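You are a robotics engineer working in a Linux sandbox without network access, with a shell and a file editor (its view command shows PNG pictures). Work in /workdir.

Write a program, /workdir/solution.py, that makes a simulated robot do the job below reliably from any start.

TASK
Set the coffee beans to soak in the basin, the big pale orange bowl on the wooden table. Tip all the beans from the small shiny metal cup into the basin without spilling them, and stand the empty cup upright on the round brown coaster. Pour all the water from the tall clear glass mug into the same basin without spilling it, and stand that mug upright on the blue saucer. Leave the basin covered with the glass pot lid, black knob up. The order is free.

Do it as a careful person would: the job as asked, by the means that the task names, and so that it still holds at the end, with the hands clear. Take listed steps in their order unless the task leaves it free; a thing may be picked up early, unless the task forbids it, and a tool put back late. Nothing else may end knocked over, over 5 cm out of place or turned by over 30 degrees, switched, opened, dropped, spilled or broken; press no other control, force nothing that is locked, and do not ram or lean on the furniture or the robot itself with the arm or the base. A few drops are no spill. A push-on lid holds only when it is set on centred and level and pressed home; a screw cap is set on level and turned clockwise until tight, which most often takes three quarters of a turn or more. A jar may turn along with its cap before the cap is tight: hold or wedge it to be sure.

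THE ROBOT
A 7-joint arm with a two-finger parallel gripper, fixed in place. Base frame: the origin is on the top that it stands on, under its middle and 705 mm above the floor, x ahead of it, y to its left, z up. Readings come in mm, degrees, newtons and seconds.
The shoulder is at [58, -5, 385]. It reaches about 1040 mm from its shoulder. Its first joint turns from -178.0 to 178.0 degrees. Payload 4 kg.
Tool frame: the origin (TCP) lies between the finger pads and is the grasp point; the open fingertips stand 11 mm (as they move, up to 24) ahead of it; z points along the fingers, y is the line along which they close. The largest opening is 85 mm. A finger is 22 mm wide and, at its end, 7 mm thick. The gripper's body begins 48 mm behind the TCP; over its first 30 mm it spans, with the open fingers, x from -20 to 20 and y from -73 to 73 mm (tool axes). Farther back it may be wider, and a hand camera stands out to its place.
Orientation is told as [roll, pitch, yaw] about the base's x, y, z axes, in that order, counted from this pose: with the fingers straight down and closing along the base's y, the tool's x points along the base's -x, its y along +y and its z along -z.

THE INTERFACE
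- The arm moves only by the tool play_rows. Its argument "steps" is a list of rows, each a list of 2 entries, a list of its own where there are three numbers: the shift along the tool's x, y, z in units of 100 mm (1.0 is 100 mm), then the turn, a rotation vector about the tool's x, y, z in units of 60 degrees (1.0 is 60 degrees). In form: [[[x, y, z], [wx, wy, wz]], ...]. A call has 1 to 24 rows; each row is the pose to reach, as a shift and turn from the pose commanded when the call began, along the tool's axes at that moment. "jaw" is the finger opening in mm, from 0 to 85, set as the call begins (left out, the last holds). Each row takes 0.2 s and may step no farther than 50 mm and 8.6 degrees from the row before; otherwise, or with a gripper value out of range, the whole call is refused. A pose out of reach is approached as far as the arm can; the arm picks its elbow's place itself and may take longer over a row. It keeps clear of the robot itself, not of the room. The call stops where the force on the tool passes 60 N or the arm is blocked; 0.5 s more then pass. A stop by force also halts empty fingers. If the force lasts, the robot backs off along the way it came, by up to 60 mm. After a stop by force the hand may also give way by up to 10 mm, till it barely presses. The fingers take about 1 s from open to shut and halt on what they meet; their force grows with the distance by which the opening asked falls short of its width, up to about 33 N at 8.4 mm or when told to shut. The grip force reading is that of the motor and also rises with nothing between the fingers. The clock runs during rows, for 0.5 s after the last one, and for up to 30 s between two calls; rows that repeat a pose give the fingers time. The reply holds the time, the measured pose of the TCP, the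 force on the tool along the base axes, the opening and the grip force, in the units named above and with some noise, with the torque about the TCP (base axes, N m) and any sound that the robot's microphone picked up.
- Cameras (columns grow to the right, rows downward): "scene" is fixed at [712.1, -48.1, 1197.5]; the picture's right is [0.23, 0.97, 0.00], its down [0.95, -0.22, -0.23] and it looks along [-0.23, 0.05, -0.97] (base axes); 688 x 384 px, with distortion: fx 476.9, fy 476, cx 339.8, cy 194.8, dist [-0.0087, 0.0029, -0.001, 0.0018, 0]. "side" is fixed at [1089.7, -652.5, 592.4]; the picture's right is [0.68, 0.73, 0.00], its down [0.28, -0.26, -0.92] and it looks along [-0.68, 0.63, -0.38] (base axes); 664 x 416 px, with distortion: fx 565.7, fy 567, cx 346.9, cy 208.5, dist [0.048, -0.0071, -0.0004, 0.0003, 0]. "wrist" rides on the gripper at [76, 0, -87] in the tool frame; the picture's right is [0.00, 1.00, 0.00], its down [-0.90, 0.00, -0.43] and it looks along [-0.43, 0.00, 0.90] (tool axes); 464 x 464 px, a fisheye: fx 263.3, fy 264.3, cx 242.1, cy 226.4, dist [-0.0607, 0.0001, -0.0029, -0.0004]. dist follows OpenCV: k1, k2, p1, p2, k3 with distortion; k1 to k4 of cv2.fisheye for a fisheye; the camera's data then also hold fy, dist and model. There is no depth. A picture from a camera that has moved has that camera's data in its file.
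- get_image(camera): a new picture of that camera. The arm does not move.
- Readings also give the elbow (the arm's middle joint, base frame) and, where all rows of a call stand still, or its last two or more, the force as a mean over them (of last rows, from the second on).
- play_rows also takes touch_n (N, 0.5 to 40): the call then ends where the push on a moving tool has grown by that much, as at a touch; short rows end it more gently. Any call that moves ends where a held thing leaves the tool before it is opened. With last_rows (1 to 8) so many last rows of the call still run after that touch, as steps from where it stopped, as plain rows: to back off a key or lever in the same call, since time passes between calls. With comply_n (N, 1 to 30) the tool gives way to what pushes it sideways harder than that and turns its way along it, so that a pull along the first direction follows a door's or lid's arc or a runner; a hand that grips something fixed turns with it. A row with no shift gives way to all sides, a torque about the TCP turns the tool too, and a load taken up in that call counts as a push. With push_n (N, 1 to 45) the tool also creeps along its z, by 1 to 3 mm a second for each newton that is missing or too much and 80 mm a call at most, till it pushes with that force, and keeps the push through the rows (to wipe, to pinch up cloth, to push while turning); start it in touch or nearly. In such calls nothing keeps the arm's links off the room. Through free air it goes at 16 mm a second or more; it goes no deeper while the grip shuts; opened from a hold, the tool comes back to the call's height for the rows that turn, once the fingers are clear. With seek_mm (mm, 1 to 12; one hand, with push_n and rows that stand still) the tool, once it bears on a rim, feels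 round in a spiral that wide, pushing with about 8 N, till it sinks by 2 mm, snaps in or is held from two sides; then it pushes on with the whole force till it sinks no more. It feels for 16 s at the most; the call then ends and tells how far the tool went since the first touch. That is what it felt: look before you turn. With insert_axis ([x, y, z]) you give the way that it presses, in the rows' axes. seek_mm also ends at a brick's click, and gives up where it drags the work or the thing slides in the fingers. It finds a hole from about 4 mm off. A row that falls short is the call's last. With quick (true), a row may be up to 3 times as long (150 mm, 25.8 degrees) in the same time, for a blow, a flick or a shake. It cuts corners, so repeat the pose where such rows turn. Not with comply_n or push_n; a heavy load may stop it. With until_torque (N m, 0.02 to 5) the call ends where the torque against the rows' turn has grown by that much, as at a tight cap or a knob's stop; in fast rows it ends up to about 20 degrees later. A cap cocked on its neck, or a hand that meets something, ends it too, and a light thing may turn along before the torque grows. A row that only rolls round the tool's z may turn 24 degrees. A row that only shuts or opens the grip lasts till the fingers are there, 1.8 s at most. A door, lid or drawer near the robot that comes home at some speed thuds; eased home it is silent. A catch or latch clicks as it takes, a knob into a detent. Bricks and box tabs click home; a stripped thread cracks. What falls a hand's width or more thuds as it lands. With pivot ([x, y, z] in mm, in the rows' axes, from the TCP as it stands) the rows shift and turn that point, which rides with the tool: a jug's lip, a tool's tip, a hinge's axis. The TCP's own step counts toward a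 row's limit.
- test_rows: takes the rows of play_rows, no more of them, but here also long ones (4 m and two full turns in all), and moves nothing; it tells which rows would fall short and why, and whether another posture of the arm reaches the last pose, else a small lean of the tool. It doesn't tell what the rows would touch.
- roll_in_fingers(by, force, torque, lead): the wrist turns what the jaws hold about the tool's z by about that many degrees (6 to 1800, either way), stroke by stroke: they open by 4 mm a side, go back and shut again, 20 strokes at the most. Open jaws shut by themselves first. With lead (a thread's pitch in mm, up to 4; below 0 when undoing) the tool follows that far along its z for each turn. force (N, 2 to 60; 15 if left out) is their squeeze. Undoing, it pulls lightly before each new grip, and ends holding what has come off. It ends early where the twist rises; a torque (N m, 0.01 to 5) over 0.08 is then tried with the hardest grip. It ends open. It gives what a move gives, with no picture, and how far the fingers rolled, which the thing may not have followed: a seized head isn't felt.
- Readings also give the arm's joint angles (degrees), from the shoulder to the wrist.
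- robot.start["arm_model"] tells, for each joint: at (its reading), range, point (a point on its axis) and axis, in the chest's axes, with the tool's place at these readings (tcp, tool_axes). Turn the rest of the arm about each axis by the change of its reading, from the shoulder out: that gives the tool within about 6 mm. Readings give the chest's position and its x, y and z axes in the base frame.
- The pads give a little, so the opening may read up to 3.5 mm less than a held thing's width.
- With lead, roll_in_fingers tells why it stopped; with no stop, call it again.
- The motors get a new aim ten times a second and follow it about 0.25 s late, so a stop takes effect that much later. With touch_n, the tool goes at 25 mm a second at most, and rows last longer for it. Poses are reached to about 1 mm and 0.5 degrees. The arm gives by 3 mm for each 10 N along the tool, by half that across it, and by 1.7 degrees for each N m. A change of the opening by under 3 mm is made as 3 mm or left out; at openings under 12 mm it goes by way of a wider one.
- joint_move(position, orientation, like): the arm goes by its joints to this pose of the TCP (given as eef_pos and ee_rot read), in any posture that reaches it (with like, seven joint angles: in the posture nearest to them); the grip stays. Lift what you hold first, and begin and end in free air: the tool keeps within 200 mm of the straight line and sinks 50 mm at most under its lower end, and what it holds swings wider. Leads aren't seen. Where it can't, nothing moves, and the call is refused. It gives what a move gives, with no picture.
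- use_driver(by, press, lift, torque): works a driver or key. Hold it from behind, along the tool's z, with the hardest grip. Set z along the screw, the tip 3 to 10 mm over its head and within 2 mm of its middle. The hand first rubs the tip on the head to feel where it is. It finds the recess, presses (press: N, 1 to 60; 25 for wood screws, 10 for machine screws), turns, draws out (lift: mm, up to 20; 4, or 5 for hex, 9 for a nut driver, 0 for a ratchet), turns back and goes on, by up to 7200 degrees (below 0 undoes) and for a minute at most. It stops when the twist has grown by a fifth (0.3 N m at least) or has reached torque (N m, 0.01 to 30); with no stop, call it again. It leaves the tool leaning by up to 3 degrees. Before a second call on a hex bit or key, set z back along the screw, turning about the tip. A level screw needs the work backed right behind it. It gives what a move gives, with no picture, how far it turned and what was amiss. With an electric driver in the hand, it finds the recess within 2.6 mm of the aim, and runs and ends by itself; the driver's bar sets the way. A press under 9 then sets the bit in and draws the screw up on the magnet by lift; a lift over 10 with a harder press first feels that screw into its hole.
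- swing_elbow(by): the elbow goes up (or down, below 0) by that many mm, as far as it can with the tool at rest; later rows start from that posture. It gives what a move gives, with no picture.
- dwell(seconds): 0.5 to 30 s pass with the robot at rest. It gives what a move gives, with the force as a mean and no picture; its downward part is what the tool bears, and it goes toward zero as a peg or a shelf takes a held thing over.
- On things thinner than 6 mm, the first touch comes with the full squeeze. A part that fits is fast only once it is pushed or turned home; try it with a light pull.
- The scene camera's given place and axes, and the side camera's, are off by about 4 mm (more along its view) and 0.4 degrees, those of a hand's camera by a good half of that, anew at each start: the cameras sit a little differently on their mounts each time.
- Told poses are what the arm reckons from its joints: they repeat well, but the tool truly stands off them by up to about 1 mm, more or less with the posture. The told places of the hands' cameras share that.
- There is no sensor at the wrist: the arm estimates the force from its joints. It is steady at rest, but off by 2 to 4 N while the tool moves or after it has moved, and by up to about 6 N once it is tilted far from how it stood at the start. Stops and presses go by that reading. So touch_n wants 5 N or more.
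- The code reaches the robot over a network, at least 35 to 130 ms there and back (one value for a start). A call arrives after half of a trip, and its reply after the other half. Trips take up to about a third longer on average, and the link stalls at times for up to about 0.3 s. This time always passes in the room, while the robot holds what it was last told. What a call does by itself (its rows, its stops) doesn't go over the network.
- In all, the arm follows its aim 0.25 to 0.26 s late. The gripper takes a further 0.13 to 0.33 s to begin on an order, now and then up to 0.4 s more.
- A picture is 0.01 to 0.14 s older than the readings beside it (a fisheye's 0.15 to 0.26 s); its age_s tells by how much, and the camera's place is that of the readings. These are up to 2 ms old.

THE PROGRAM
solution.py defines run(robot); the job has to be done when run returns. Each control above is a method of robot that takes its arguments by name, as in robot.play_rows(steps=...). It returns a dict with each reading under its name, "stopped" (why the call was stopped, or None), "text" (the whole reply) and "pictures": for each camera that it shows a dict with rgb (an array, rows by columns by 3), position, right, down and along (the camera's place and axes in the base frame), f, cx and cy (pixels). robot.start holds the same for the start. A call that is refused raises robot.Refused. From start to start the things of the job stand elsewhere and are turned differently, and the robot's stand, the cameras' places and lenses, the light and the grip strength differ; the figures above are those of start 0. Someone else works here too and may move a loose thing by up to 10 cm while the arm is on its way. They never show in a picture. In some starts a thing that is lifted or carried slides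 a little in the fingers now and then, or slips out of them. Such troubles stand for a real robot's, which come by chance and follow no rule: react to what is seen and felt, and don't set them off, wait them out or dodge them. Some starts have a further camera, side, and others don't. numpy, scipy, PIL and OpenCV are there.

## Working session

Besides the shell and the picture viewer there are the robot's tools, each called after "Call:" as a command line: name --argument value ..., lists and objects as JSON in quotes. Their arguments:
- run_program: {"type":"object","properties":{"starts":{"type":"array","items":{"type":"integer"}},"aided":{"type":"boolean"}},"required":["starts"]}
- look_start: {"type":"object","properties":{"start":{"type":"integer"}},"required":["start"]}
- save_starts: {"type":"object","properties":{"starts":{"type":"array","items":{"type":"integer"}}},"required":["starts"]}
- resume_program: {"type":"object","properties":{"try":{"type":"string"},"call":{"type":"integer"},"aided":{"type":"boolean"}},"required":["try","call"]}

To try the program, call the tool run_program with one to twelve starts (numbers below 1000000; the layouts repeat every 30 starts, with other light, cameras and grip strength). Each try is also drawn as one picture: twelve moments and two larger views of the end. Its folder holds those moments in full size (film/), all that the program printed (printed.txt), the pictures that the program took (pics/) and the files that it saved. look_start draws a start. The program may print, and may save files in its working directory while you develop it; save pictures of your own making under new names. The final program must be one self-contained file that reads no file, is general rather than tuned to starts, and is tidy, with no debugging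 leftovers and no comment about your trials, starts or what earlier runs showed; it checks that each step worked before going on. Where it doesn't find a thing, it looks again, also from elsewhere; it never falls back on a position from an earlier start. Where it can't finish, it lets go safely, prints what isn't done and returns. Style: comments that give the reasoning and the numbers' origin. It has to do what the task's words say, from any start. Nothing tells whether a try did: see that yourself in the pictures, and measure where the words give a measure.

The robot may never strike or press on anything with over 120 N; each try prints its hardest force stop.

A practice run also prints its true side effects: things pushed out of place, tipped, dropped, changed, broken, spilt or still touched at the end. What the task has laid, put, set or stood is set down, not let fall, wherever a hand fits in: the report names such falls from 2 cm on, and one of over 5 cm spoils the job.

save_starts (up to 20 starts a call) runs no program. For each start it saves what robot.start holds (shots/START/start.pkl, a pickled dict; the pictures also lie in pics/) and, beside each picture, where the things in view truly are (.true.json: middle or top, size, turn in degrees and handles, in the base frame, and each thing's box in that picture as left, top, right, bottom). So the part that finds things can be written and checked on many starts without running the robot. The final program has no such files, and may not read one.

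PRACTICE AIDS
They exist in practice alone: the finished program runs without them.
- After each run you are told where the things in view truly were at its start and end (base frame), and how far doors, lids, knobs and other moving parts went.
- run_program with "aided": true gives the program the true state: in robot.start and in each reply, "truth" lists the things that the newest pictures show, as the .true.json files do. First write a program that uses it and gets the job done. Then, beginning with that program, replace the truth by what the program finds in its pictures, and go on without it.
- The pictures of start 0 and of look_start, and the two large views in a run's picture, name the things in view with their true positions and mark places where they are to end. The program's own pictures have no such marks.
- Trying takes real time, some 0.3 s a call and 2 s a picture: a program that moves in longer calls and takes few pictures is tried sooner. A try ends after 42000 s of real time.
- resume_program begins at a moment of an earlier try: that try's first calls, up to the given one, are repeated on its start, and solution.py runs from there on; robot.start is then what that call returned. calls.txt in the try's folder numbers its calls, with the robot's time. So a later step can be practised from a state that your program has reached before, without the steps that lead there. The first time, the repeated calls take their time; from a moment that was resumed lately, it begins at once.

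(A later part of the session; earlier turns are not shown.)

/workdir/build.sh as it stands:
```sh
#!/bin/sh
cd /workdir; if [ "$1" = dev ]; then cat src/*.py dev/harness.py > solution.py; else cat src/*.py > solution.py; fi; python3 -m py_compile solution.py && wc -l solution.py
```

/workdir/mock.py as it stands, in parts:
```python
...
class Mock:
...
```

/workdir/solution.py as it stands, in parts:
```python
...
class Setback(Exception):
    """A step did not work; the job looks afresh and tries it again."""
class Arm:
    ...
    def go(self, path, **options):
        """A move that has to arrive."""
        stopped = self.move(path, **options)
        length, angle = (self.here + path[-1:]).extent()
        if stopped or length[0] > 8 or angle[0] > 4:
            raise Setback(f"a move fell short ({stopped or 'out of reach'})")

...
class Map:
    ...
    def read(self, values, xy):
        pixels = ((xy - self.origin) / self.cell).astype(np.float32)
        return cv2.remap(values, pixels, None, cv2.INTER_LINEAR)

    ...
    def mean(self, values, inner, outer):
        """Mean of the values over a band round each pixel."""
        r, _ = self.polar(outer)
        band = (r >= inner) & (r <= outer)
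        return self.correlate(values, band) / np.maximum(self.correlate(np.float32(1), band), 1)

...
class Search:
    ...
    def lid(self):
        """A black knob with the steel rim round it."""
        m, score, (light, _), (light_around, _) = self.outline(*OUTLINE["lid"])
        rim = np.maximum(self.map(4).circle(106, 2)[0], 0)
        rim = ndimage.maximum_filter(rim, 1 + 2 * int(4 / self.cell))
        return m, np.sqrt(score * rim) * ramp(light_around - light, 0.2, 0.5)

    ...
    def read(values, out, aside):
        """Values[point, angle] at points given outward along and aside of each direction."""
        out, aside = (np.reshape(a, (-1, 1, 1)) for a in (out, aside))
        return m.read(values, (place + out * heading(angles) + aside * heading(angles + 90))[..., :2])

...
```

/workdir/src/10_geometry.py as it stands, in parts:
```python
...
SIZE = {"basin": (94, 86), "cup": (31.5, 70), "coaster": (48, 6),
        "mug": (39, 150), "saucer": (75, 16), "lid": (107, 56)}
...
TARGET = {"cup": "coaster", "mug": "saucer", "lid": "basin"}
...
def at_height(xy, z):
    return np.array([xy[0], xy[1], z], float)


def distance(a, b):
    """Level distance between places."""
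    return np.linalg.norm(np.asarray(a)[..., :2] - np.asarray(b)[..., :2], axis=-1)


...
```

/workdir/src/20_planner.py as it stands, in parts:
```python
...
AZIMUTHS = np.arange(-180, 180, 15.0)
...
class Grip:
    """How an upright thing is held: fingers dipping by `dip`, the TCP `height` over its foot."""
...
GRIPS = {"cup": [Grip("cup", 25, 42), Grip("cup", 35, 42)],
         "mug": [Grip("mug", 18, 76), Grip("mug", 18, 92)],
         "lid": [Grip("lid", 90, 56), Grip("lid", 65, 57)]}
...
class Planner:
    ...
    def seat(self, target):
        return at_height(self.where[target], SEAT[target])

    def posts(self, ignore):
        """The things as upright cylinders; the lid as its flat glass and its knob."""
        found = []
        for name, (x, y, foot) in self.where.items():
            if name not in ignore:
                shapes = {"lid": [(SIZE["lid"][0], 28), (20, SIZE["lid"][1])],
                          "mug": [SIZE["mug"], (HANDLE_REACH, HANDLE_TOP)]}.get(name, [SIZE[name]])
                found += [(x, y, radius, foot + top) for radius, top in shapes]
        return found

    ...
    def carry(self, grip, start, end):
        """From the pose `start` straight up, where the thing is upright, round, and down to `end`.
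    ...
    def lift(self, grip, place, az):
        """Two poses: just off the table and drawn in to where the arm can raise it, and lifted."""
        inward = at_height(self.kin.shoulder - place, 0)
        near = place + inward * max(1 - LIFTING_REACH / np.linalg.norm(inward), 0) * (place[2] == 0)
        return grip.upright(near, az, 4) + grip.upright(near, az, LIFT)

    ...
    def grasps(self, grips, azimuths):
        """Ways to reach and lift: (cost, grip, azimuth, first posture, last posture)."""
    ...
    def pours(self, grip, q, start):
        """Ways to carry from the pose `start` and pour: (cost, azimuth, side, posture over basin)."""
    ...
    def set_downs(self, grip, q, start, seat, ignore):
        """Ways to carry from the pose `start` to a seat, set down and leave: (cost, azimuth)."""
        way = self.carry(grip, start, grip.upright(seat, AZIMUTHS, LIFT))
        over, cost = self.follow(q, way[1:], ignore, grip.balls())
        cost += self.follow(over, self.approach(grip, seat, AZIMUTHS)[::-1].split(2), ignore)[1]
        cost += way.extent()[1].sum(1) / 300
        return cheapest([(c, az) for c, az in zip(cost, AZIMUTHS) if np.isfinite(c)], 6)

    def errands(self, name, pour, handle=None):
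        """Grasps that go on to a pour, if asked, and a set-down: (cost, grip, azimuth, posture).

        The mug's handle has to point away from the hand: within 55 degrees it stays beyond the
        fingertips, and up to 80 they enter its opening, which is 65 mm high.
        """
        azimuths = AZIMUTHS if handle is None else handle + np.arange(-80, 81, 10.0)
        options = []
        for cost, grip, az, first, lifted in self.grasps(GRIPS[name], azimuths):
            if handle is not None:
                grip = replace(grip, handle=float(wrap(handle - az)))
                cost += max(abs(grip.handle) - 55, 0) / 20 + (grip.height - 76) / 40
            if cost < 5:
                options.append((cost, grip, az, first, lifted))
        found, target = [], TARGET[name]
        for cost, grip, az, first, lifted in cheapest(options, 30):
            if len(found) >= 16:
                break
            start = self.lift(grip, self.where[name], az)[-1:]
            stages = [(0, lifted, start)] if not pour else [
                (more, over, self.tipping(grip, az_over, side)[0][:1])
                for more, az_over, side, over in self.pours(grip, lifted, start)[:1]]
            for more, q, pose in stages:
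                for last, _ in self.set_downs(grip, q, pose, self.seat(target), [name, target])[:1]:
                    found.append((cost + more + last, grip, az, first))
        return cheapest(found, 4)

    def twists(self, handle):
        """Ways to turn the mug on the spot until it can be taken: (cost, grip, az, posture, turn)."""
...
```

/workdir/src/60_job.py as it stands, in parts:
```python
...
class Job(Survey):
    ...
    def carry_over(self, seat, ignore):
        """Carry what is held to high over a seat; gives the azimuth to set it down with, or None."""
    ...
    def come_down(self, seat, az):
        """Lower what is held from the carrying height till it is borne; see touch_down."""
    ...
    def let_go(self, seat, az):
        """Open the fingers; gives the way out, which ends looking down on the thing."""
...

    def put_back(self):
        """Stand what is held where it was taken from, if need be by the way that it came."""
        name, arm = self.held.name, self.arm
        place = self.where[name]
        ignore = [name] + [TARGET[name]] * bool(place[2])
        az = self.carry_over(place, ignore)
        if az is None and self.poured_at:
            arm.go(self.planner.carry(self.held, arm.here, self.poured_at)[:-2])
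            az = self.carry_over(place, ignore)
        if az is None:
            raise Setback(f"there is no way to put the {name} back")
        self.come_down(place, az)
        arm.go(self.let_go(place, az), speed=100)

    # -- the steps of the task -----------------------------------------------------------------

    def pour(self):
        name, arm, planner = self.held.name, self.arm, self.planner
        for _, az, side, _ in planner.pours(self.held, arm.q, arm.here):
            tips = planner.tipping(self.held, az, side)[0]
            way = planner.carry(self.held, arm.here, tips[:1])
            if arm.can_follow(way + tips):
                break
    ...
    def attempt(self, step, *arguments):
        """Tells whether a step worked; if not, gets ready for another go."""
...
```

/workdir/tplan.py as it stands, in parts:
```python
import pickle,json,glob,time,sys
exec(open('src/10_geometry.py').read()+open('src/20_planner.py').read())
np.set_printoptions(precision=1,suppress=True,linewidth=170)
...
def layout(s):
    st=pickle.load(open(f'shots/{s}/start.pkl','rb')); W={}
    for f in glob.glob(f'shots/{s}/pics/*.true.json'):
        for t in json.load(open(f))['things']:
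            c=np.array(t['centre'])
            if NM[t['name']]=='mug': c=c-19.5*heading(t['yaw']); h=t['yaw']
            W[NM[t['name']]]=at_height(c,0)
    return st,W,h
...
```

Call:
run_program --starts '[56,7,64]' --aided true

```text
start 56: the program ran to its end; ended at 280 s after 120 calls; force stops 0; side effects: none; picture: runs/014_start56/film.png
truly, at the start (base frame, mm): cup of coffee beans middle [692.0, 163.0, 35.0], turned -73.0 degrees; popcorn bowl middle [518.0, -135.0, 43.0], turned 79.0 degrees; cork coaster middle [488.0, 202.0, 3.0], turned 79.0 degrees; glass mug middle [230.0, -472.0, 75.0], turned -54.0 degrees; saucer middle [102.0, -239.0, 8.0], turned 155.0 degrees; glass pot lid middle [283.0, 71.0, 28.0], turned -135.0 degrees
truly, at the end (base frame, mm): cup of coffee beans middle [487.0, 203.0, 41.0], turned -28.0 degrees; popcorn bowl middle [518.0, -135.0, 43.0], turned 79.0 degrees; cork coaster middle [488.0, 202.0, 3.0], turned 79.0 degrees; glass mug middle [98.0, -255.0, 80.0], turned -128.0 degrees; saucer middle [102.0, -239.0, 8.0], turned 155.0 degrees; glass pot lid middle [517.0, -135.0, 114.0], turned -106.0 degrees
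truly, parts that move: coffee mill drawer slides from 0 (shut) to 75 (open) mm: 0 at the start, 0 to 0 on the way, 0 at the end
.0, 80.0] yaw -128.0 -128.0 tilt 0
    [93] 237.8 play_ put_on_target [ 183.3 -240.   128.4] F[-1.5 -0.3  2.6] gap 85.1 0.0  
  search saucer locate put_on_target score 0.87 off [-3.7  1.4] err [-2.4  0.4]
    [95] 240.2 play_ put_on_target [ 114.8 -239.8  221.7] F[ 0.6 -2.   1.1] gap 85.1 0.0  
  search mug locate put_on_target score 0.92 off [2.7 1.6] err [-4.   1.3]
  GRASP [(0.7, 'lid', 65, 57, None, -165), (0.7, 'lid', 65, 57, None, -150)]
    [98] 243.8 joint <genexpr> [ 338.  -163.3  277.5] F[ 0.3 -0.7 -0.2] gap 85.1 0.2  
    [99] 246.1 joint <genexpr> [328.2  86.3 124.8] F[ 0.  -0.2  1.9] gap 85.1 0.0  
  search lid locate grasp score 0.91 off [ 3.7 -1.9] err [-0.7 -0.4]
    [101] 247.6 play_ grasp [317.5  79.2 134.4] F[ 0.5 -1.8  0.1] gap 85.1 0.0  
  search lid check_still_there grasp score 0.92 off [0.3 0.2] err [-0.4 -0.5]
    [103] 252.0 play_ grasp [282.7  70.9  56.6] F[-0.8  0.5 -0.6] gap 85.1 0.0  
    [104] 255.3 play_ grasp [282.9  70.8  56.7] F[-0.5 -0.3  0.7] gap 41.6 30.9  
  shifts [-2.2  2.9  2.4] [8.2 6.8 0. ]
    [105] 259.5 play_ pick_up [282.1  70.3 178.7] F[ 0.3  0.2 -2.5] gap 41.6 30.6 rel [  0.2   0.1 -28.7] tilt 1 / 0  
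    [108] 262.8 play_ carry_over [ 517.5 -135.5  176.2] F[ 0.3  0.2 -1.8] gap 41.6 30.8 rel [ -0.6   0.3 -35.2] tilt 1 / 1  
  search basin locate confirm score 0.74 off [-1.3  0.3] err [-1.  -0.2]
    [110] 264.3 play_ come_down [ 517.8 -135.9  172.8] F[-0.9 -0.8 -2.8] gap 41.6 30.6 rel [ -0.2   0.2 -34.8] tilt 1 / 0  
    [112] 267.9 play_ touch_down [ 517.2 -136.3  149.1] F[-1.3 -0.1 -2.3] gap 41.6 30.5 rel [ -0.7   0.7 -35.1] tilt 0 / 1 stopped in row 14: the force on the tool changed by as much as was asked; the commanded po 
    [113] 269.3 play_ touch_down [ 517.  -136.   149.2] F[-1.4 -0.9 -0.5] gap 41.6 30.6 rel [ -0.1   0.2 -34.2] tilt 0 / 0 stopped in row 4: the force on the tool changed by as much as was asked; the commanded pos 
    [114] 272.1 play_ let_go [ 516.6 -136.1  149.6] F[0.2 0.6 2.3] gap 85.1 0.2  
    [115] 274.3 play_ put_on_target [ 542.4 -109.9  226.8] F[-1.6  0.3  0.8] gap 85.1 0.1  
    [116] 275.6 play_ put_on_target [553.6 -99.8 217.2] F[-1.6  0.8 -0.1] gap 85.1 0.1  
  search lid locate put_on_target score 0.90 off [-0.3  0.3] err [-0.3 -0.4]
    [118] 280.0 joint <genexpr> [ 158.9 -241.5  319.4] F[-0.4 -1.  -0.9] gap 85.1 0.0  
  search mug locate inspect score 0.82 off [-4.8  5.2] err [-7.5  3.2]
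  handle -126.0 expected -130.0 err 2
END sim 280.0 calls 120 real 2631 cpu 37

start 7: the program ran to its end; ended at 269 s after 111 calls; force stops 0; side effects: none; picture: runs/014_start7/film.png
truly, at the start (base frame, mm): cup of coffee beans middle [367.0, 84.0, 35.0], turned -140.0 degrees; popcorn bowl middle [479.0, -384.0, 43.0], turned 174.0 degrees; cork coaster middle [328.0, -97.0, 3.0], turned -63.0 degrees; glass mug middle [383.0, -724.0, 75.0], turned 88.0 degrees; saucer middle [187.0, -662.0, 8.0], turned -65.0 degrees; glass pot lid middle [150.0, -350.0, 28.0], turned -90.0 degrees
truly, at the end (base frame, mm): cup of coffee beans middle [327.0, -98.0, 41.0], turned -166.0 degrees; popcorn bowl middle [479.0, -384.0, 43.0], turned 174.0 degrees; cork coaster middle [328.0, -97.0, 3.0], turned -63.0 degrees; glass mug middle [204.0, -674.0, 80.0], turned -38.0 degrees; saucer middle [187.0, -662.0, 8.0], turned -65.0 degrees; glass pot lid middle [479.0, -385.0, 114.0], turned -90.0 degrees
truly, parts that move: coffee mill drawer slides from 0 (shut) to 75 (open) mm: 0 at the start, 0 to 0 on the way, 0 at the end; coffee mill crank turns from 0 (shut) to 360 (open) degrees: 0 at the start, 0 to 0 on the way, 0 at the end
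 F[ 2.3 -0.7 -2. ] gap 76.0 40.9 rel [14.7 14.5 -3.5] tilt 0 / 0 stopped in row 16: the force on the tool changed by as much as was asked; the commanded po 
    [84] 222.2 play_ let_go [ 189.4 -658.3   83.3] F[ 2.7 -1.6 -0.1] gap 85.3 0.0  
    [85] 224.4 play_ put_on_target [ 190.4 -577.5  109.8] F[ 2.1 -0.3  1.2] gap 85.3 0.1  
  search saucer locate put_on_target score 0.91 off [-1.4 -1.1] err [1.6 3.5]
    [87] 227.7 play_ put_on_target [ 189.8 -646.   221.1] F[0.9 0.9 0.7] gap 85.3 0.0  
  search mug locate put_on_target score 0.90 off [-0.8  2.2] err [0.5 6.8]
  GRASP [(0.6, 'lid', 65, 57, None, 45), (0.6, 'lid', 65, 57, None, 75)]
    [90] 233.7 joint <genexpr> [ 158.5 -572.3  469.8] F[ 3.2 -3.3  0.4] gap 85.3 0.0  
    [91] 237.8 joint <genexpr> [ 111.8 -390.2  125.1] F[-1.6 -2.1 -0.6] gap 85.3 0.1  
  search lid locate grasp score 0.90 off [-1.6  3.4] err [-3.1  0.1]
    [93] 239.2 play_ grasp [ 122.1 -375.   134.1] F[-1.3 -1.9 -0.6] gap 85.3 0.0  
  search lid check_still_there grasp score 0.91 off [0.  0.2] err [-2.3  0.7]
    [95] 243.6 play_ grasp [ 148.4 -349.3   57.6] F[-0.4 -3.7  0. ] gap 85.3 0.1  
    [96] 246.6 play_ grasp [ 147.1 -349.3   57.5] F[-2.1 -2.1 -0.6] gap 41.2 40.9  
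  shifts [-1.5  2.9  0.4] [-5.8 -6.9  0. ]
    [97] 250.8 play_ pick_up [ 149.  -349.4  177.9] F[-0.1 -2.4 -2.7] gap 41.2 40.9 rel [  0.4   0.1 -28.9] tilt 1 / 0  
    [100] 254.2 play_ carry_over [ 480.7 -382.4  177.9] F[-2.5 -1.2 -3.9] gap 41.2 40.7 rel [  1.2  -0.5 -28.9] tilt 0 / 0  
  search basin locate confirm score 0.73 off [-3.6 -2.7] err [-2.3 -0.7]
    [102] 255.7 play_ come_down [ 476.8 -384.3  173.3] F[-1.1 -1.4 -3.8] gap 41.2 40.7 rel [  1.1  -0.7 -29.3] tilt 0 / 0  
    [104] 259.8 play_ touch_down [ 478.  -385.   143.1] F[-1.8  0.  -3.8] gap 41.2 40.4 rel [  0.7  -0.7 -29.1] tilt 0 / 0 stopped in row 17: the force on the tool changed by as much as was asked; the commanded po 
    [105] 262.4 play_ let_go [ 477.6 -384.6  143.5] F[-1.  -2.3 -1.1] gap 84.8 0.1  
    [106] 264.6 play_ put_on_target [ 452.5 -410.4  220.5] F[-0.8 -0.7 -0.5] gap 84.8 0.3  
    [107] 265.8 play_ put_on_target [ 440.3 -420.7  211. ] F[-1.  -2.7 -0.5] gap 84.8 0.0  
  search lid locate put_on_target score 0.92 off [-1.8 -0.4] err [-3.2  0.3]
    [109] 269.0 joint <genexpr> [ 139.  -656.6  319.2] F[-0.3 -1.9 -1.1] gap 84.8 0.1  
  search mug locate inspect score 0.79 off [-0.9 -7.8] err [ 1.  -2.5]
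  handle -38.0 expected -40.0 err 0
END sim 269.0 calls 111 real 2400 cpu 33

start 64: the program ran to its end; ended at 263 s after 118 calls; force stops 0; side effects: none; picture: runs/014_start64/film.png
truly, at the start (base frame, mm): cup of coffee beans middle [269.0, 522.0, 35.0], turned -172.0 degrees; popcorn bowl middle [446.0, 376.0, 43.0], turned -176.0 degrees; cork coaster middle [187.0, 770.0, 3.0], turned -174.0 degrees; glass mug middle [424.0, -79.0, 75.0], turned 25.0 degrees; saucer middle [454.0, 125.0, 8.0], turned -40.0 degrees; glass pot lid middle [150.0, 350.0, 28.0], turned -90.0 degrees
truly, at the end (base frame, mm): cup of coffee beans middle [184.0, 774.0, 41.0], turned -55.0 degrees; popcorn bowl middle [446.0, 376.0, 43.0], turned -176.0 degrees; cork coaster middle [187.0, 770.0, 3.0], turned -174.0 degrees; glass mug middle [466.0, 139.0, 80.0], turned 38.0 degrees; saucer middle [454.0, 125.0, 8.0], turned -40.0 degrees; glass pot lid middle [448.0, 377.0, 114.0], turned -89.0 degrees
truly, parts that move: coffee mill drawer slides from 0 (shut) to 75 (open) mm: 0 at the start, 0 to 0 on the way, 0 at the end; coffee mill crank turns from 0 (shut) to 360 (open) degrees: 0 at the start, 0 to 0 on the way, 0 at the end
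d during play_rows [150.0, 350.0, 28.0] -> [176.0, 394.0, 28.0] yaw -90.0 -89.0 tilt 0
    [92] 222.5 play_ grasp [143.7 357.2  70.7] F[-0.1  1.3  1.5] gap 85.3 0.0 stopped in row 12: the force on the tool changed by as much as was asked; the commanded po 
Setback: the hand met something on its way round the lid.
    [93] 224.7 play_ recover [122.6 377.6 134.6] F[-0.5 -0.4 -0.8] gap 85.3 0.1  
    [94] 227.1 play_ rise [122.8 377.8 259.3] F[-2.   1.1 -0.3] gap 85.3 0.1  
  search lid notice_moves views score 0.90 off [26.1 43.4] err [-1.4  1.9]
    [96] 228.9 joint <genexpr> [130.2 472.6 336.4] F[ 2.5  0.  -0.2] gap 85.3 0.2  
  search lid locate inspect score 0.88 off [0.9 0.6] err [-0.5  2.5]
  GRASP [(0.5, 'lid', 65, 57, None, -45), (0.5, 'lid', 65, 57, None, -60)]
    [98] 231.8 joint <genexpr> [138.7 433.5 124.6] F[0.1 0.9 1.6] gap 85.3 0.1  
  search lid locate grasp score 0.90 off [-1.9  0.7] err [-2.2  3. ]
    [100] 233.2 play_ grasp [148.8 421.5 134.1] F[0.5 0.7 2.4] gap 85.3 0.0  
  search lid check_still_there grasp score 0.91 off [-0.7  0.4] err [-2.5  3. ]
    [102] 237.6 play_ grasp [175.1 396.4  57.8] F[ 0.  -0.4  1.5] gap 85.3 0.1  
    [103] 240.7 play_ grasp [174.1 396.4  57.7] F[1.5 0.8 0.4] gap 41.0 27.7  
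  shifts [-0.   0.9 -0. ] [ 7.8 12.1  0. ]
    [104] 244.9 play_ pick_up [175.  396.9 177.5] F[ 0.6 -0.8 -3.5] gap 41.0 27.3 rel [  2.9   0.1 -29.5] tilt 0 / 0  
    [107] 248.1 play_ carry_over [443.  377.1 178.1] F[ 0.7  0.2 -2.4] gap 41.0 28.0 rel [  2.8   0.  -30.1] tilt 0 / 0  
  search basin locate confirm score 0.69 off [1.3 3.3] err [-1.8  3.6]
    [109] 249.6 play_ come_down [446.1 377.9 173.2] F[ 0.9  0.4 -3.6] gap 41.0 27.7 rel [  2.6   0.  -29.2] tilt 0 / 0  
    [111] 253.6 play_ touch_down [445.8 379.1 143.8] F[ 0.6  1.9 -0.2] gap 41.0 28.1 rel [  2.9   0.1 -29.8] tilt 0 / 0 stopped in row 16: the force on the tool changed by as much as was asked; the commanded po 
    [112] 256.3 play_ let_go [445.6 378.6 144.1] F[1.6 0.1 0.6] gap 85.3 0.0  
    [113] 258.5 play_ put_on_target [420.7 403.8 221.3] F[ 0.4  0.  -1.3] gap 85.3 0.0  
    [114] 259.7 play_ put_on_target [408.3 415.8 211.4] F[ 1.2 -0.6  0.8] gap 85.3 0.1  
  search lid locate put_on_target score 0.92 off [-1.   2.5] err [-3.1  3.5]
    [116] 262.4 joint <genexpr> [450.4 177.  319.9] F[ 3.4  1.2 -2. ] gap 85.3 0.1  
  search mug locate inspect score 0.78 off [ 3.8 -2.3] err [ 3.7 -4.1]
  handle 38.0 expected 40.0 err 0
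END sim 262.4 calls 118 real 2887 cpu 35
```

```bash
cd /workdir; for s in 56 7 64; do echo "== $s"; grep -n "Setback\|TRUTH\|Not done\|left the" runs/014_start$s/printed.txt | cut -c1-190; done; echo; sed -n '/GRASP.*mug/,$p' runs/014_start56/printed.txt | cut -c1-170 | head -60
```

```text
== 56
23:    [16] TRUTH cup moved during play_rows [692.0, 163.0, 35.0] -> [689.0, 164.0, 35.0] yaw -73.0 -72.0 tilt 0
65:    [54] 136.1 play_ pick_up [ 219.5 -456.5  180. ] F[-3.1 -0.7  1. ] gap 35.3 1.2 rel [  10.6   22.3 -105. ] tilt 0 / 0 stopped in row 15: the held thing left the tool; the commanded pos
66:Setback: a move fell short (stopped in row 15: the held thing left the tool; the commanded pose is now the measured one).
109:    [93] TRUTH mug moved during play_rows [95.0, -255.0, 81.0] -> [98.0, -255.0, 80.0] yaw -128.0 -128.0 tilt 0
== 7
20:    [13] TRUTH cup moved during play_rows [367.0, 84.0, 35.0] -> [364.0, 84.0, 35.0] yaw -140.0 -139.0 tilt 0
== 64
106:    [92] TRUTH lid moved during play_rows [150.0, 350.0, 28.0] -> [176.0, 394.0, 28.0] yaw -90.0 -89.0 tilt 0
108:Setback: the hand met something on its way round the lid.

  GRASP [(6.8, 'mug', 18, 76, 60.0, -116), (7.2, 'mug', 18, 92, 60.0, -116)]
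    [47] 119.3 joint <genexpr> [ 653.6 -164.9  556.6] F[-2.5  0.1 -0.7] gap 85.1 0.0  
    [48] 123.0 joint <genexpr> [ 222.3 -447.5  214.6] F[ 0.9 -0.6  2.3] gap 85.1 0.1  
  search mug locate grasp score 0.88 off [2.2 1.4] err [ 1.4 -1.1]
  handle -56.0 expected -56.0 err -2
    [50] 125.5 play_ grasp [ 255.7 -384.2  102.7] F[-1.6 -0.7  3.4] gap 85.1 0.0  
  search mug check_still_there grasp score 0.76 off [-1.9 -1.8] err [-0.8 -2.2]
    [52] 129.9 play_ grasp [ 219.  -456.8   75.6] F[-1.4 -0.6  2.3] gap 85.1 0.0  
    [53] 132.6 play_ grasp [ 219.2 -456.5   75.9] F[-1.6 -0.5  3.5] gap 77.9 30.7  
  shifts [-2.2  2.9  2.4] [8.2 6.8 0. ]
    [54] 136.1 play_ pick_up [ 219.5 -456.5  180. ] F[-3.1 -0.7  1. ] gap 35.3 1.2 rel [  10.6   22.3 -105. ] tilt 0 / 0 stopped in row 15: the held thing left the tool; 
Setback: a move fell short (stopped in row 15: the held thing left the tool; the commanded pose is now the measured one).
    [55] 138.1 play_ recover [ 219.2 -456.5  179.9] F[-2.8  0.5  1.3] gap 0.0 21.8 rel [  10.5   22.6 -104.9] tilt 0 / 0  
    [56] 141.5 play_ recover [ 219.1 -456.5  179.9] F[-2.7  0.6  1.4] gap 85.1 0.0  
    [57] 143.7 play_ recover [ 249.1 -396.4  201. ] F[-3.   0.3  2.4] gap 85.1 0.1  
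    [58] 145.4 play_ rise [ 248.6 -396.8  260.5] F[-3.   0.  -0.1] gap 85.1 0.1  
    [60] 148.5 joint <genexpr> [ 356.4 -489.8  574.6] F[-1.5  0.6  3.1] gap 85.1 0.1  
    [61] 150.7 joint <genexpr> [ 263.8 -429.7  319.5] F[-0.2 -0.7  1. ] gap 85.1 0.1  
  search mug locate inspect score 0.84 off [ 9.3 -3.5] err [ 1.4 -1.8]
  handle -66.0 expected -56.0 err 0
  GRASP [(7.0, 'mug', 18, 76, 50.0, -116), (7.2, 'mug', 18, 76, 60.0, -126)]
    [63] 157.7 joint <genexpr> [ 233.  -450.9  214.8] F[-1.4 -0.6  0.9] gap 85.1 0.1  
  search mug locate grasp score 0.87 off [-0.3  2.6] err [ 0.6 -1.2]
  handle -68.0 expected -66.0 err -2
    [65] 160.2 play_ grasp [ 263.4 -385.7  102.2] F[-2.5 -0.4  1.2] gap 85.1 0.0  
  search mug check_still_there grasp score 0.76 off [-0.9  0.1] err [-0.5 -0.6]
    [67] 164.6 play_ grasp [ 227.2 -459.8   75.8] F[-1.2 -0.8  2.4] gap 85.1 0.1  
    [68] 167.2 play_ grasp [ 227.2 -460.1   76.2] F[-1.4 -0.2  3.8] gap 76.0 30.4  
  shifts [-2.2  2.9  2.4] [8.2 6.8 0. ]
    [69] 171.5 play_ pick_up [ 227.6 -458.6  196.7] F[-2.6 -0.4 -4.9] gap 76.0 30.4 rel [11.2 14.7 -0.7] tilt 0 / 0  
  fit [ 0.8  0.  -1.6 -0.5] dip 18 height 76 ahead 0
    [72] 177.9 play_ pour [535.2 -72.2 196.1] F[-2.   0.7 -5.8] gap 76.0 30.6 rel [10.  14.8 -6. ] tilt 2 / 0  
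    [73] 180.8 play_ confirm [550.4 -12.9 227. ] F[-1.1  0.9 -4.4] gap 76.0 30.5 rel [10.1 14.7 -6.8] tilt 43 / 45  
  fit [-6.3  0.5 -3.6  3.6] dip 18 height 76 ahead 0
  search basin locate confirm score 0.86 off [-0.1 -2. ] err [-0.4 -0.5]
    [75] 185.7 play_ confirm [535.8 -72.3 196. ] F[-1.5  2.1 -6.4] gap 76.0 30.5 rel [11.  14.9 -6.9] tilt 2 / 0  
    [76] 189.3 play_ pour [546.3 -39.3 145.7] F[-0.6  0.7 -5.8] gap 76.0 30.4 rel [11.2 14.9 -6.2] tilt 48 / 50  
  fit [-0.8  1.5  0.5  4.3] dip 18 height 81 ahead 5
  search basin check_still_there pour score 0.71 off [ 0.  -1.2] err [ 0.3 -1.7]
    [78] 196.7 play_ pour [546.6 -43.6 140.1] F[ 1.9  1.7 -6.1] gap 76.0 30.6 rel [11.3 14.6 -6.8] tilt 83 / 85  
    [79] 202.2 play_ pour [538.3 -70.6 162.6] F[-2.1 -1.4 -6.8] gap 76.0 30.3 rel [10.6 14.3 -6.2] tilt 118 / 120  
    [80] 204.3 dwell pour [538.3 -70.4 162.6] F[-2.4 -1.3 -6.9] gap 76.0 30.2 rel [10.5 14.4 -6. ] tilt 118 / 120  
  fit [-1.5  0.  -0.4  3. ] dip 18 height 81 ahead 5
    [82] 211.4 play_ pour [536.2 -79.1 183.2] F[-1.4  1.7 -3.6] gap 76.0 30.5 rel [11.  14.4 -6.3] tilt 2 / 0  
    [84] 216.4 play_ carry_over [  92.1 -237.8  202.7] F[-1.2 -2.4 -3. ] gap 76.0 30.8 rel [11.1 14.2 -6.6] tilt 2 / 0  
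    [85] 219.3 play_ confirm [ 230.8 -159.7  232. ] F[-0.4 -1.2 -4.2] gap 76.0 30.1 rel [10.8 14.5 -6.1] tilt 42 / 45  
  fit [0.8 1.1 0.  3.1] dip 18 height 81 ahead 5
  search saucer locate confirm score 0.80 off [ 8.7 -5.4] err [ 3.8 -3.5]
    [87] 224.1 play_ confirm [  91.9 -238.1  202.4] F[-1.4 -1.5 -3.1] gap 76.3 30.4 rel [12.  14.8 -8.3] tilt 4 / 0  
    [88] 226.1 play_ come_down [  97.8 -240.1  115.6] F[-2.4 -1.1 -1.8] gap 76.3 30.9 rel [ 10.8  14.  -12.5] tilt 3 / 0  
  fit [-6.   0.9  2.8  6. ] dip 18 height 81 ahead 5
    [90] 229.3 play_ come_down [ 105.9 -239.8  122.6] F[-1.8 -2.1 -3.1] gap 76.3 30.8 rel [ 11.2  14.1 -11.5] tilt 2 / 6  
    [91] 233.1 play_ touch_down [ 104.9 -239.9   94. ] F[-1.4 -1.5 -2.7] gap 76.3 30.9 rel [ 11.2  15.  -11.9] tilt 2 / 6 stopped in row 16: the force on the tool changed
    [92] 235.6 play_ let_go [ 105.1 -239.9   94.1] F[-0.9 -1.8  1.2] gap 85.1 0.0  
    [93] TRUTH mug moved during play_rows [95.0, -255.0, 81.0] -> [98.0, -255.0, 80.0] yaw -128.0 -128.0 tilt 0
    [93] 237.8 play_ put_on_target [ 183.3 -240.   128.4] F[-1.5 -0.3  2.6] gap 85.1 0.0  
  search saucer locate put_on_target score 0.87 off [-3.7  1.4] err [-2.4  0.4]
    [95] 240.2 play_ put_on_target [ 114.8 -239.8  221.7] F[ 0.6 -2.   1.1] gap 85.1 0.0  
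  search mug locate put_on_target score 0.92 off [2.7 1.6] err [-4.   1.3]
  GRASP [(0.7, 'lid', 65, 57, None, -165), (0.7, 'lid', 65, 57, None, -150)]
```

```bash
cd /workdir; pgrep -fa mock.py; cat o1.txt o2.txt | grep -c "sim "; cat o1.txt o2.txt | awk '/^==/{h=$0} /Not done|no way/{print h": "$0}' | uniq -c
```

```text
90
      1 == 62 coaster: Setback: there is no way to the coaster with the cup as it was held.
     16 == 62 coaster: Setback: there is no way to grasp.
      1 == 62 coaster: Not done: the cup is not on the coaster.
     18 == 88 basin: Setback: there is no way to grasp.
      1 == 88 basin: Not done: the mug has not been emptied into the basin.
      1 == 88 basin: Not done: the mug is not on the saucer.
      1 == 88 basin: Not done: the lid is not on the basin.
```

```bash
cd /workdir; cat > t15.py <<'E'
import mock
from mock import *
for seed,mv,name in ((2,'coaster','cup'),(62,'coaster','cup'),(88,'basin','mug')):
    M=mock.M=Mock(seed,mv); job=Job(M)
    for _ in range(3):
        if job.attempt(job.errand,'cup'): break
    if name=='mug': job.attempt(job.errand,'mug')
    P=job.planner; print(seed,{k:v[:2].round() for k,v in job.where.items()},job.held,job.handle)
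    if name=='cup':
        for g in GRIPS['cup']+[Grip('cup',50,45),Grip('cup',60,48)]:
            G=P.grasps([g],AZIMUTHS); ok=[]
            for c,g,az,first,lifted in G:
                r=P.set_downs(g,lifted,P.lift(g,job.where['cup'],az)[-1:],P.seat('coaster'),['cup','coaster'])
                if r: ok.append((round(c,1),int(az),round(r[0][0],1),int(r[0][1])))
            print(g.dip,len(G),ok[:8])
    else:
        G=P.grasps(GRIPS['mug'],AZIMUTHS); print([(round(c,1),g.height,int(az)) for c,g,az,_,_ in G][:20])
        print(P.errands('mug',True,job.handle)[:1], [t[:3]+t[4:] for t in P.twists(job.handle)])
        for c,g,az,f,l in G[:12]:
            r=P.pours(g,l,P.lift(g,job.where['mug'],az)[-1:]); print(int(az),[(round(x[0],1),int(x[1]),x[2]) for x in r[:3]])
E
OMP_NUM_THREADS=1 python3 t15.py 2>&1 | sed 's/np.float64//g'
```

```text
Setback: the coaster has been moved.
Setback: there is no way to the coaster with the cup as it was held.
Setback: there is no way to grasp.
2 {'saucer': array([ 687., -129.]), 'lid': array([ 260., -230.]), 'cup': array([305., 431.]), 'basin': array([371., 251.]), 'coaster': array([ 10., 404.]), 'mug': array([535.,  60.])} None 70.0
25 13 []
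35 23 [((6.0), -180, (0.8), -180), ((6.3), -180, (1.1), -150), ((6.3), -180, (0.9), -180)]
50 61 [((0.2), 0, (1.1), -30), ((0.2), -15, (1.1), -30), ((0.3), -30, (1.0), -30), ((0.3), -45, (1.1), -45), ((0.6), 15, (1.2), -30), ((0.8), -60, (1.4), -30), ((1.5), -165, (0.4), -165), ((1.6), -165, (0.5), -165)]
60 119 [((0.2), -45, (0.4), -45), ((0.2), -60, (0.4), -60), ((0.2), -30, (0.3), -30), ((0.2), -15, (0.4), -30), ((0.2), -30, (3.9), -180), ((0.3), -45, (4.3), 165), ((0.3), -75, (0.4), -75), ((0.3), -15, (3.2), 165)]
Setback: the coaster has been moved.
Setback: there is no way to the coaster with the cup as it was held.
Setback: there is no way to grasp.
62 {'saucer': array([ 687., -129.]), 'lid': array([ 260., -230.]), 'cup': array([305., 431.]), 'basin': array([371., 251.]), 'coaster': array([  8., 431.]), 'mug': array([535.,  60.])} None 70.0
25 13 []
35 23 [((5.9), -180, (0.8), -180), ((6.2), -180, (0.8), -180), ((6.2), -180, (1.0), -165)]
50 61 [((0.2), -15, (1.6), -30), ((0.2), 0, (1.6), -30), ((0.3), -30, (1.5), -30), ((0.3), -45, (1.6), -30), ((0.6), 15, (1.7), -15), ((0.8), -60, (1.8), -30), ((0.9), 15, (4.4), 165), ((1.1), -15, (7.4), 45)]
60 119 [((0.2), -45, (0.4), -45), ((0.2), -60, (0.4), -60), ((0.2), -30, (0.4), -30), ((0.2), -15, (0.4), -15), ((0.2), -30, (3.4), -180), ((0.3), -45, (3.6), 165), ((0.3), -75, (0.4), -75), ((0.3), -15, (3.2), 150)]
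Setback: the basin has been moved.
Setback: there is no way to grasp.
88 {'saucer': array([ 245., -669.]), 'lid': array([ 150., -350.]), 'cup': array([ 399., -141.]), 'basin': array([ 453., -524.]), 'coaster': array([ 399., -141.]), 'mug': array([ 517., -676.])} None 119.0
[]
[] []
```

```bash
cd /workdir; python3 - <<'E'
def sub(p,a,b):
    s=open(p).read(); assert s.count(a)==1,(p,a,s.count(a)); open(p,'w').write(s.replace(a,b))
p='src/20_planner.py'
sub(p,'''            if cost < 5:
                options.append''','''            if cost < 5 or handle is None:  # rather than take the mug awkwardly, it is turned first
                options.append''')
sub(p,'''    def posts(self, ignore):
''','''    def free_ground(self, name):
        """Free places for a thing: its own, then others toward the middle of all, so on the table."""
        home, middle = self.where[name], np.mean(list(self.where.values()), 0)
        places = [home] + [at_height(home + f * (middle - home), 0) for f in np.linspace(0.2, 1, 5)]
        return [place for place in places if place[2] > 0 or all(
            distance(place, self.where[other]) > SIZE[name][0] + SIZE[other][0]
            for other in self.where if other != name)]

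    def posts(self, ignore):
''')
p='src/60_job.py'
s=open(p).read(); a=s.index('    def put_back(self):'); b=s.index('    # -- the steps of the task')
s=s[:a]+'''    def put_back(self):
        """Stand what is held on free ground, if need be going back by the way that it came."""
        name, arm = self.held.name, self.arm
        for place in self.planner.free_ground(name):
            ignore = [name] + [TARGET[name]] * bool(place[2])
            az = self.carry_over(place, ignore)
            if az is None and self.poured_at:
                way, self.poured_at = self.planner.carry(self.held, arm.here, self.poured_at), None
                arm.go(way[:-2])
                az = self.carry_over(place, ignore)
            if az is not None:
                self.come_down(place, az)
                arm.go(self.let_go(place, az), speed=100)
                return
        raise Setback(f"there is no way to put the {name} back")

'''+s[b:]
open(p,'w').write(s)
p='src/10_geometry.py'
s=open(p).read()
s='''"""Set coffee beans to soak: empty the cup and the mug into the basin, stand them on the coaster
and the saucer, and cover the basin with the lid.

The scene camera tells roughly where the six things are, and the wrist camera measures each one
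again just before it matters. Grasp, pour and set-down are chosen together on a model of the arm,
as a vessel cannot change hands half way. Every step is checked by sight, opening or force; one
that fails raises a Setback, on which the arm gets clear, looks afresh and goes on from there.
"""
'''+s
open(p,'w').write(s)
E
./build.sh; awk 'length>100{print FILENAME": "FNR": "length}' src/*.py; python3 -m pyflakes solution.py 2>&1 | head; OMP_NUM_THREADS=1 python3 mock.py "[2,62]" coaster; python3 - <<'E'
import pickle,glob,json,numpy as np,itertools,tplan
exec(open('src/10_geometry.py').read())
m=[]
for s in range(30):
    _,W,h=tplan.layout(s)
    m.append(min((round(float(distance(W[a],W[b])-SIZE[a][0]-SIZE[b][0])),a,b) for a,b in itertools.combinations(W,2)))
print(sorted(m)[:8])
E
```

```text
1569 solution.py
src/20_planner.py: 26: 102
src/20_planner.py: 50: 101
src/20_planner.py: 109: 102
src/20_planner.py: 175: 101
src/20_planner.py: 263: 101
src/20_planner.py: 289: 102
src/20_planner.py: 346: 102
src/40_vision.py: 149: 105
src/45_things.py: 31: 103
src/45_things.py: 119: 102
src/45_things.py: 129: 103
src/45_things.py: 136: 106
src/50_survey.py: 41: 102
src/50_survey.py: 61: 102
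src/50_survey.py: 74: 101
src/50_survey.py: 102: 103
src/50_survey.py: 158: 104
src/60_job.py: 29: 101
src/60_job.py: 136: 105
src/60_job.py: 146: 101
python3.13: No module named pyflakes
== 2 coaster
Setback: the coaster has been moved.
Setback: there is no way to the coaster with the cup as it was held.
Setback: there is no way to grasp.
Setback: there is no way to grasp.
Setback: there is no way to grasp.
Setback: there is no way to grasp.
Setback: there is no way to grasp.
Setback: there is no way to grasp.
Setback: there is no way to grasp.
Setback: there is no way to grasp.
Setback: there is no way to grasp.
Setback: there is no way to grasp.
Setback: there is no way to grasp.
Setback: there is no way to grasp.
Setback: there is no way to grasp.
Setback: there is no way to grasp.
Setback: there is no way to grasp.
Setback: there is no way to grasp.
Not done: the cup is not on the coaster.
   sim 199 calls 65 pics 53 cpu 28 {'cup': 296, 'mug': 0, 'lid': 0} {'cup': np.float64(13.0), 'mug': np.float64(12.0)} top 466
== 62 coaster
Setback: the coaster has been moved.
Setback: there is no way to the coaster with the cup as it was held.
Setback: there is no way to grasp.
Setback: there is no way to grasp.
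Setback: there is no way to grasp.
Setback: there is no way to grasp.
Setback: there is no way to grasp.
Setback: there is no way to grasp.
Setback: there is no way to grasp.
Setback: there is no way to grasp.
Setback: there is no way to grasp.
Setback: there is no way to grasp.
Setback: there is no way to grasp.
Setback: there is no way to grasp.
Setback: there is no way to grasp.
Setback: there is no way to grasp.
Setback: there is no way to grasp.
Setback: there is no way to grasp.
Not done: the cup is not on the coaster.
   sim 199 calls 65 pics 53 cpu 28 {'cup': 297, 'mug': 0, 'lid': 0} {'cup': np.float64(13.0), 'mug': np.float64(12.0)} top 466
[(23, 'basin', 'lid'), (35, 'cup', 'coaster'), (40, 'basin', 'lid'), (41, 'saucer', 'lid'), (43, 'basin', 'lid'), (43, 'basin', 'saucer'), (44, 'cup', 'coaster'), (46, 'saucer', 'lid')]
```

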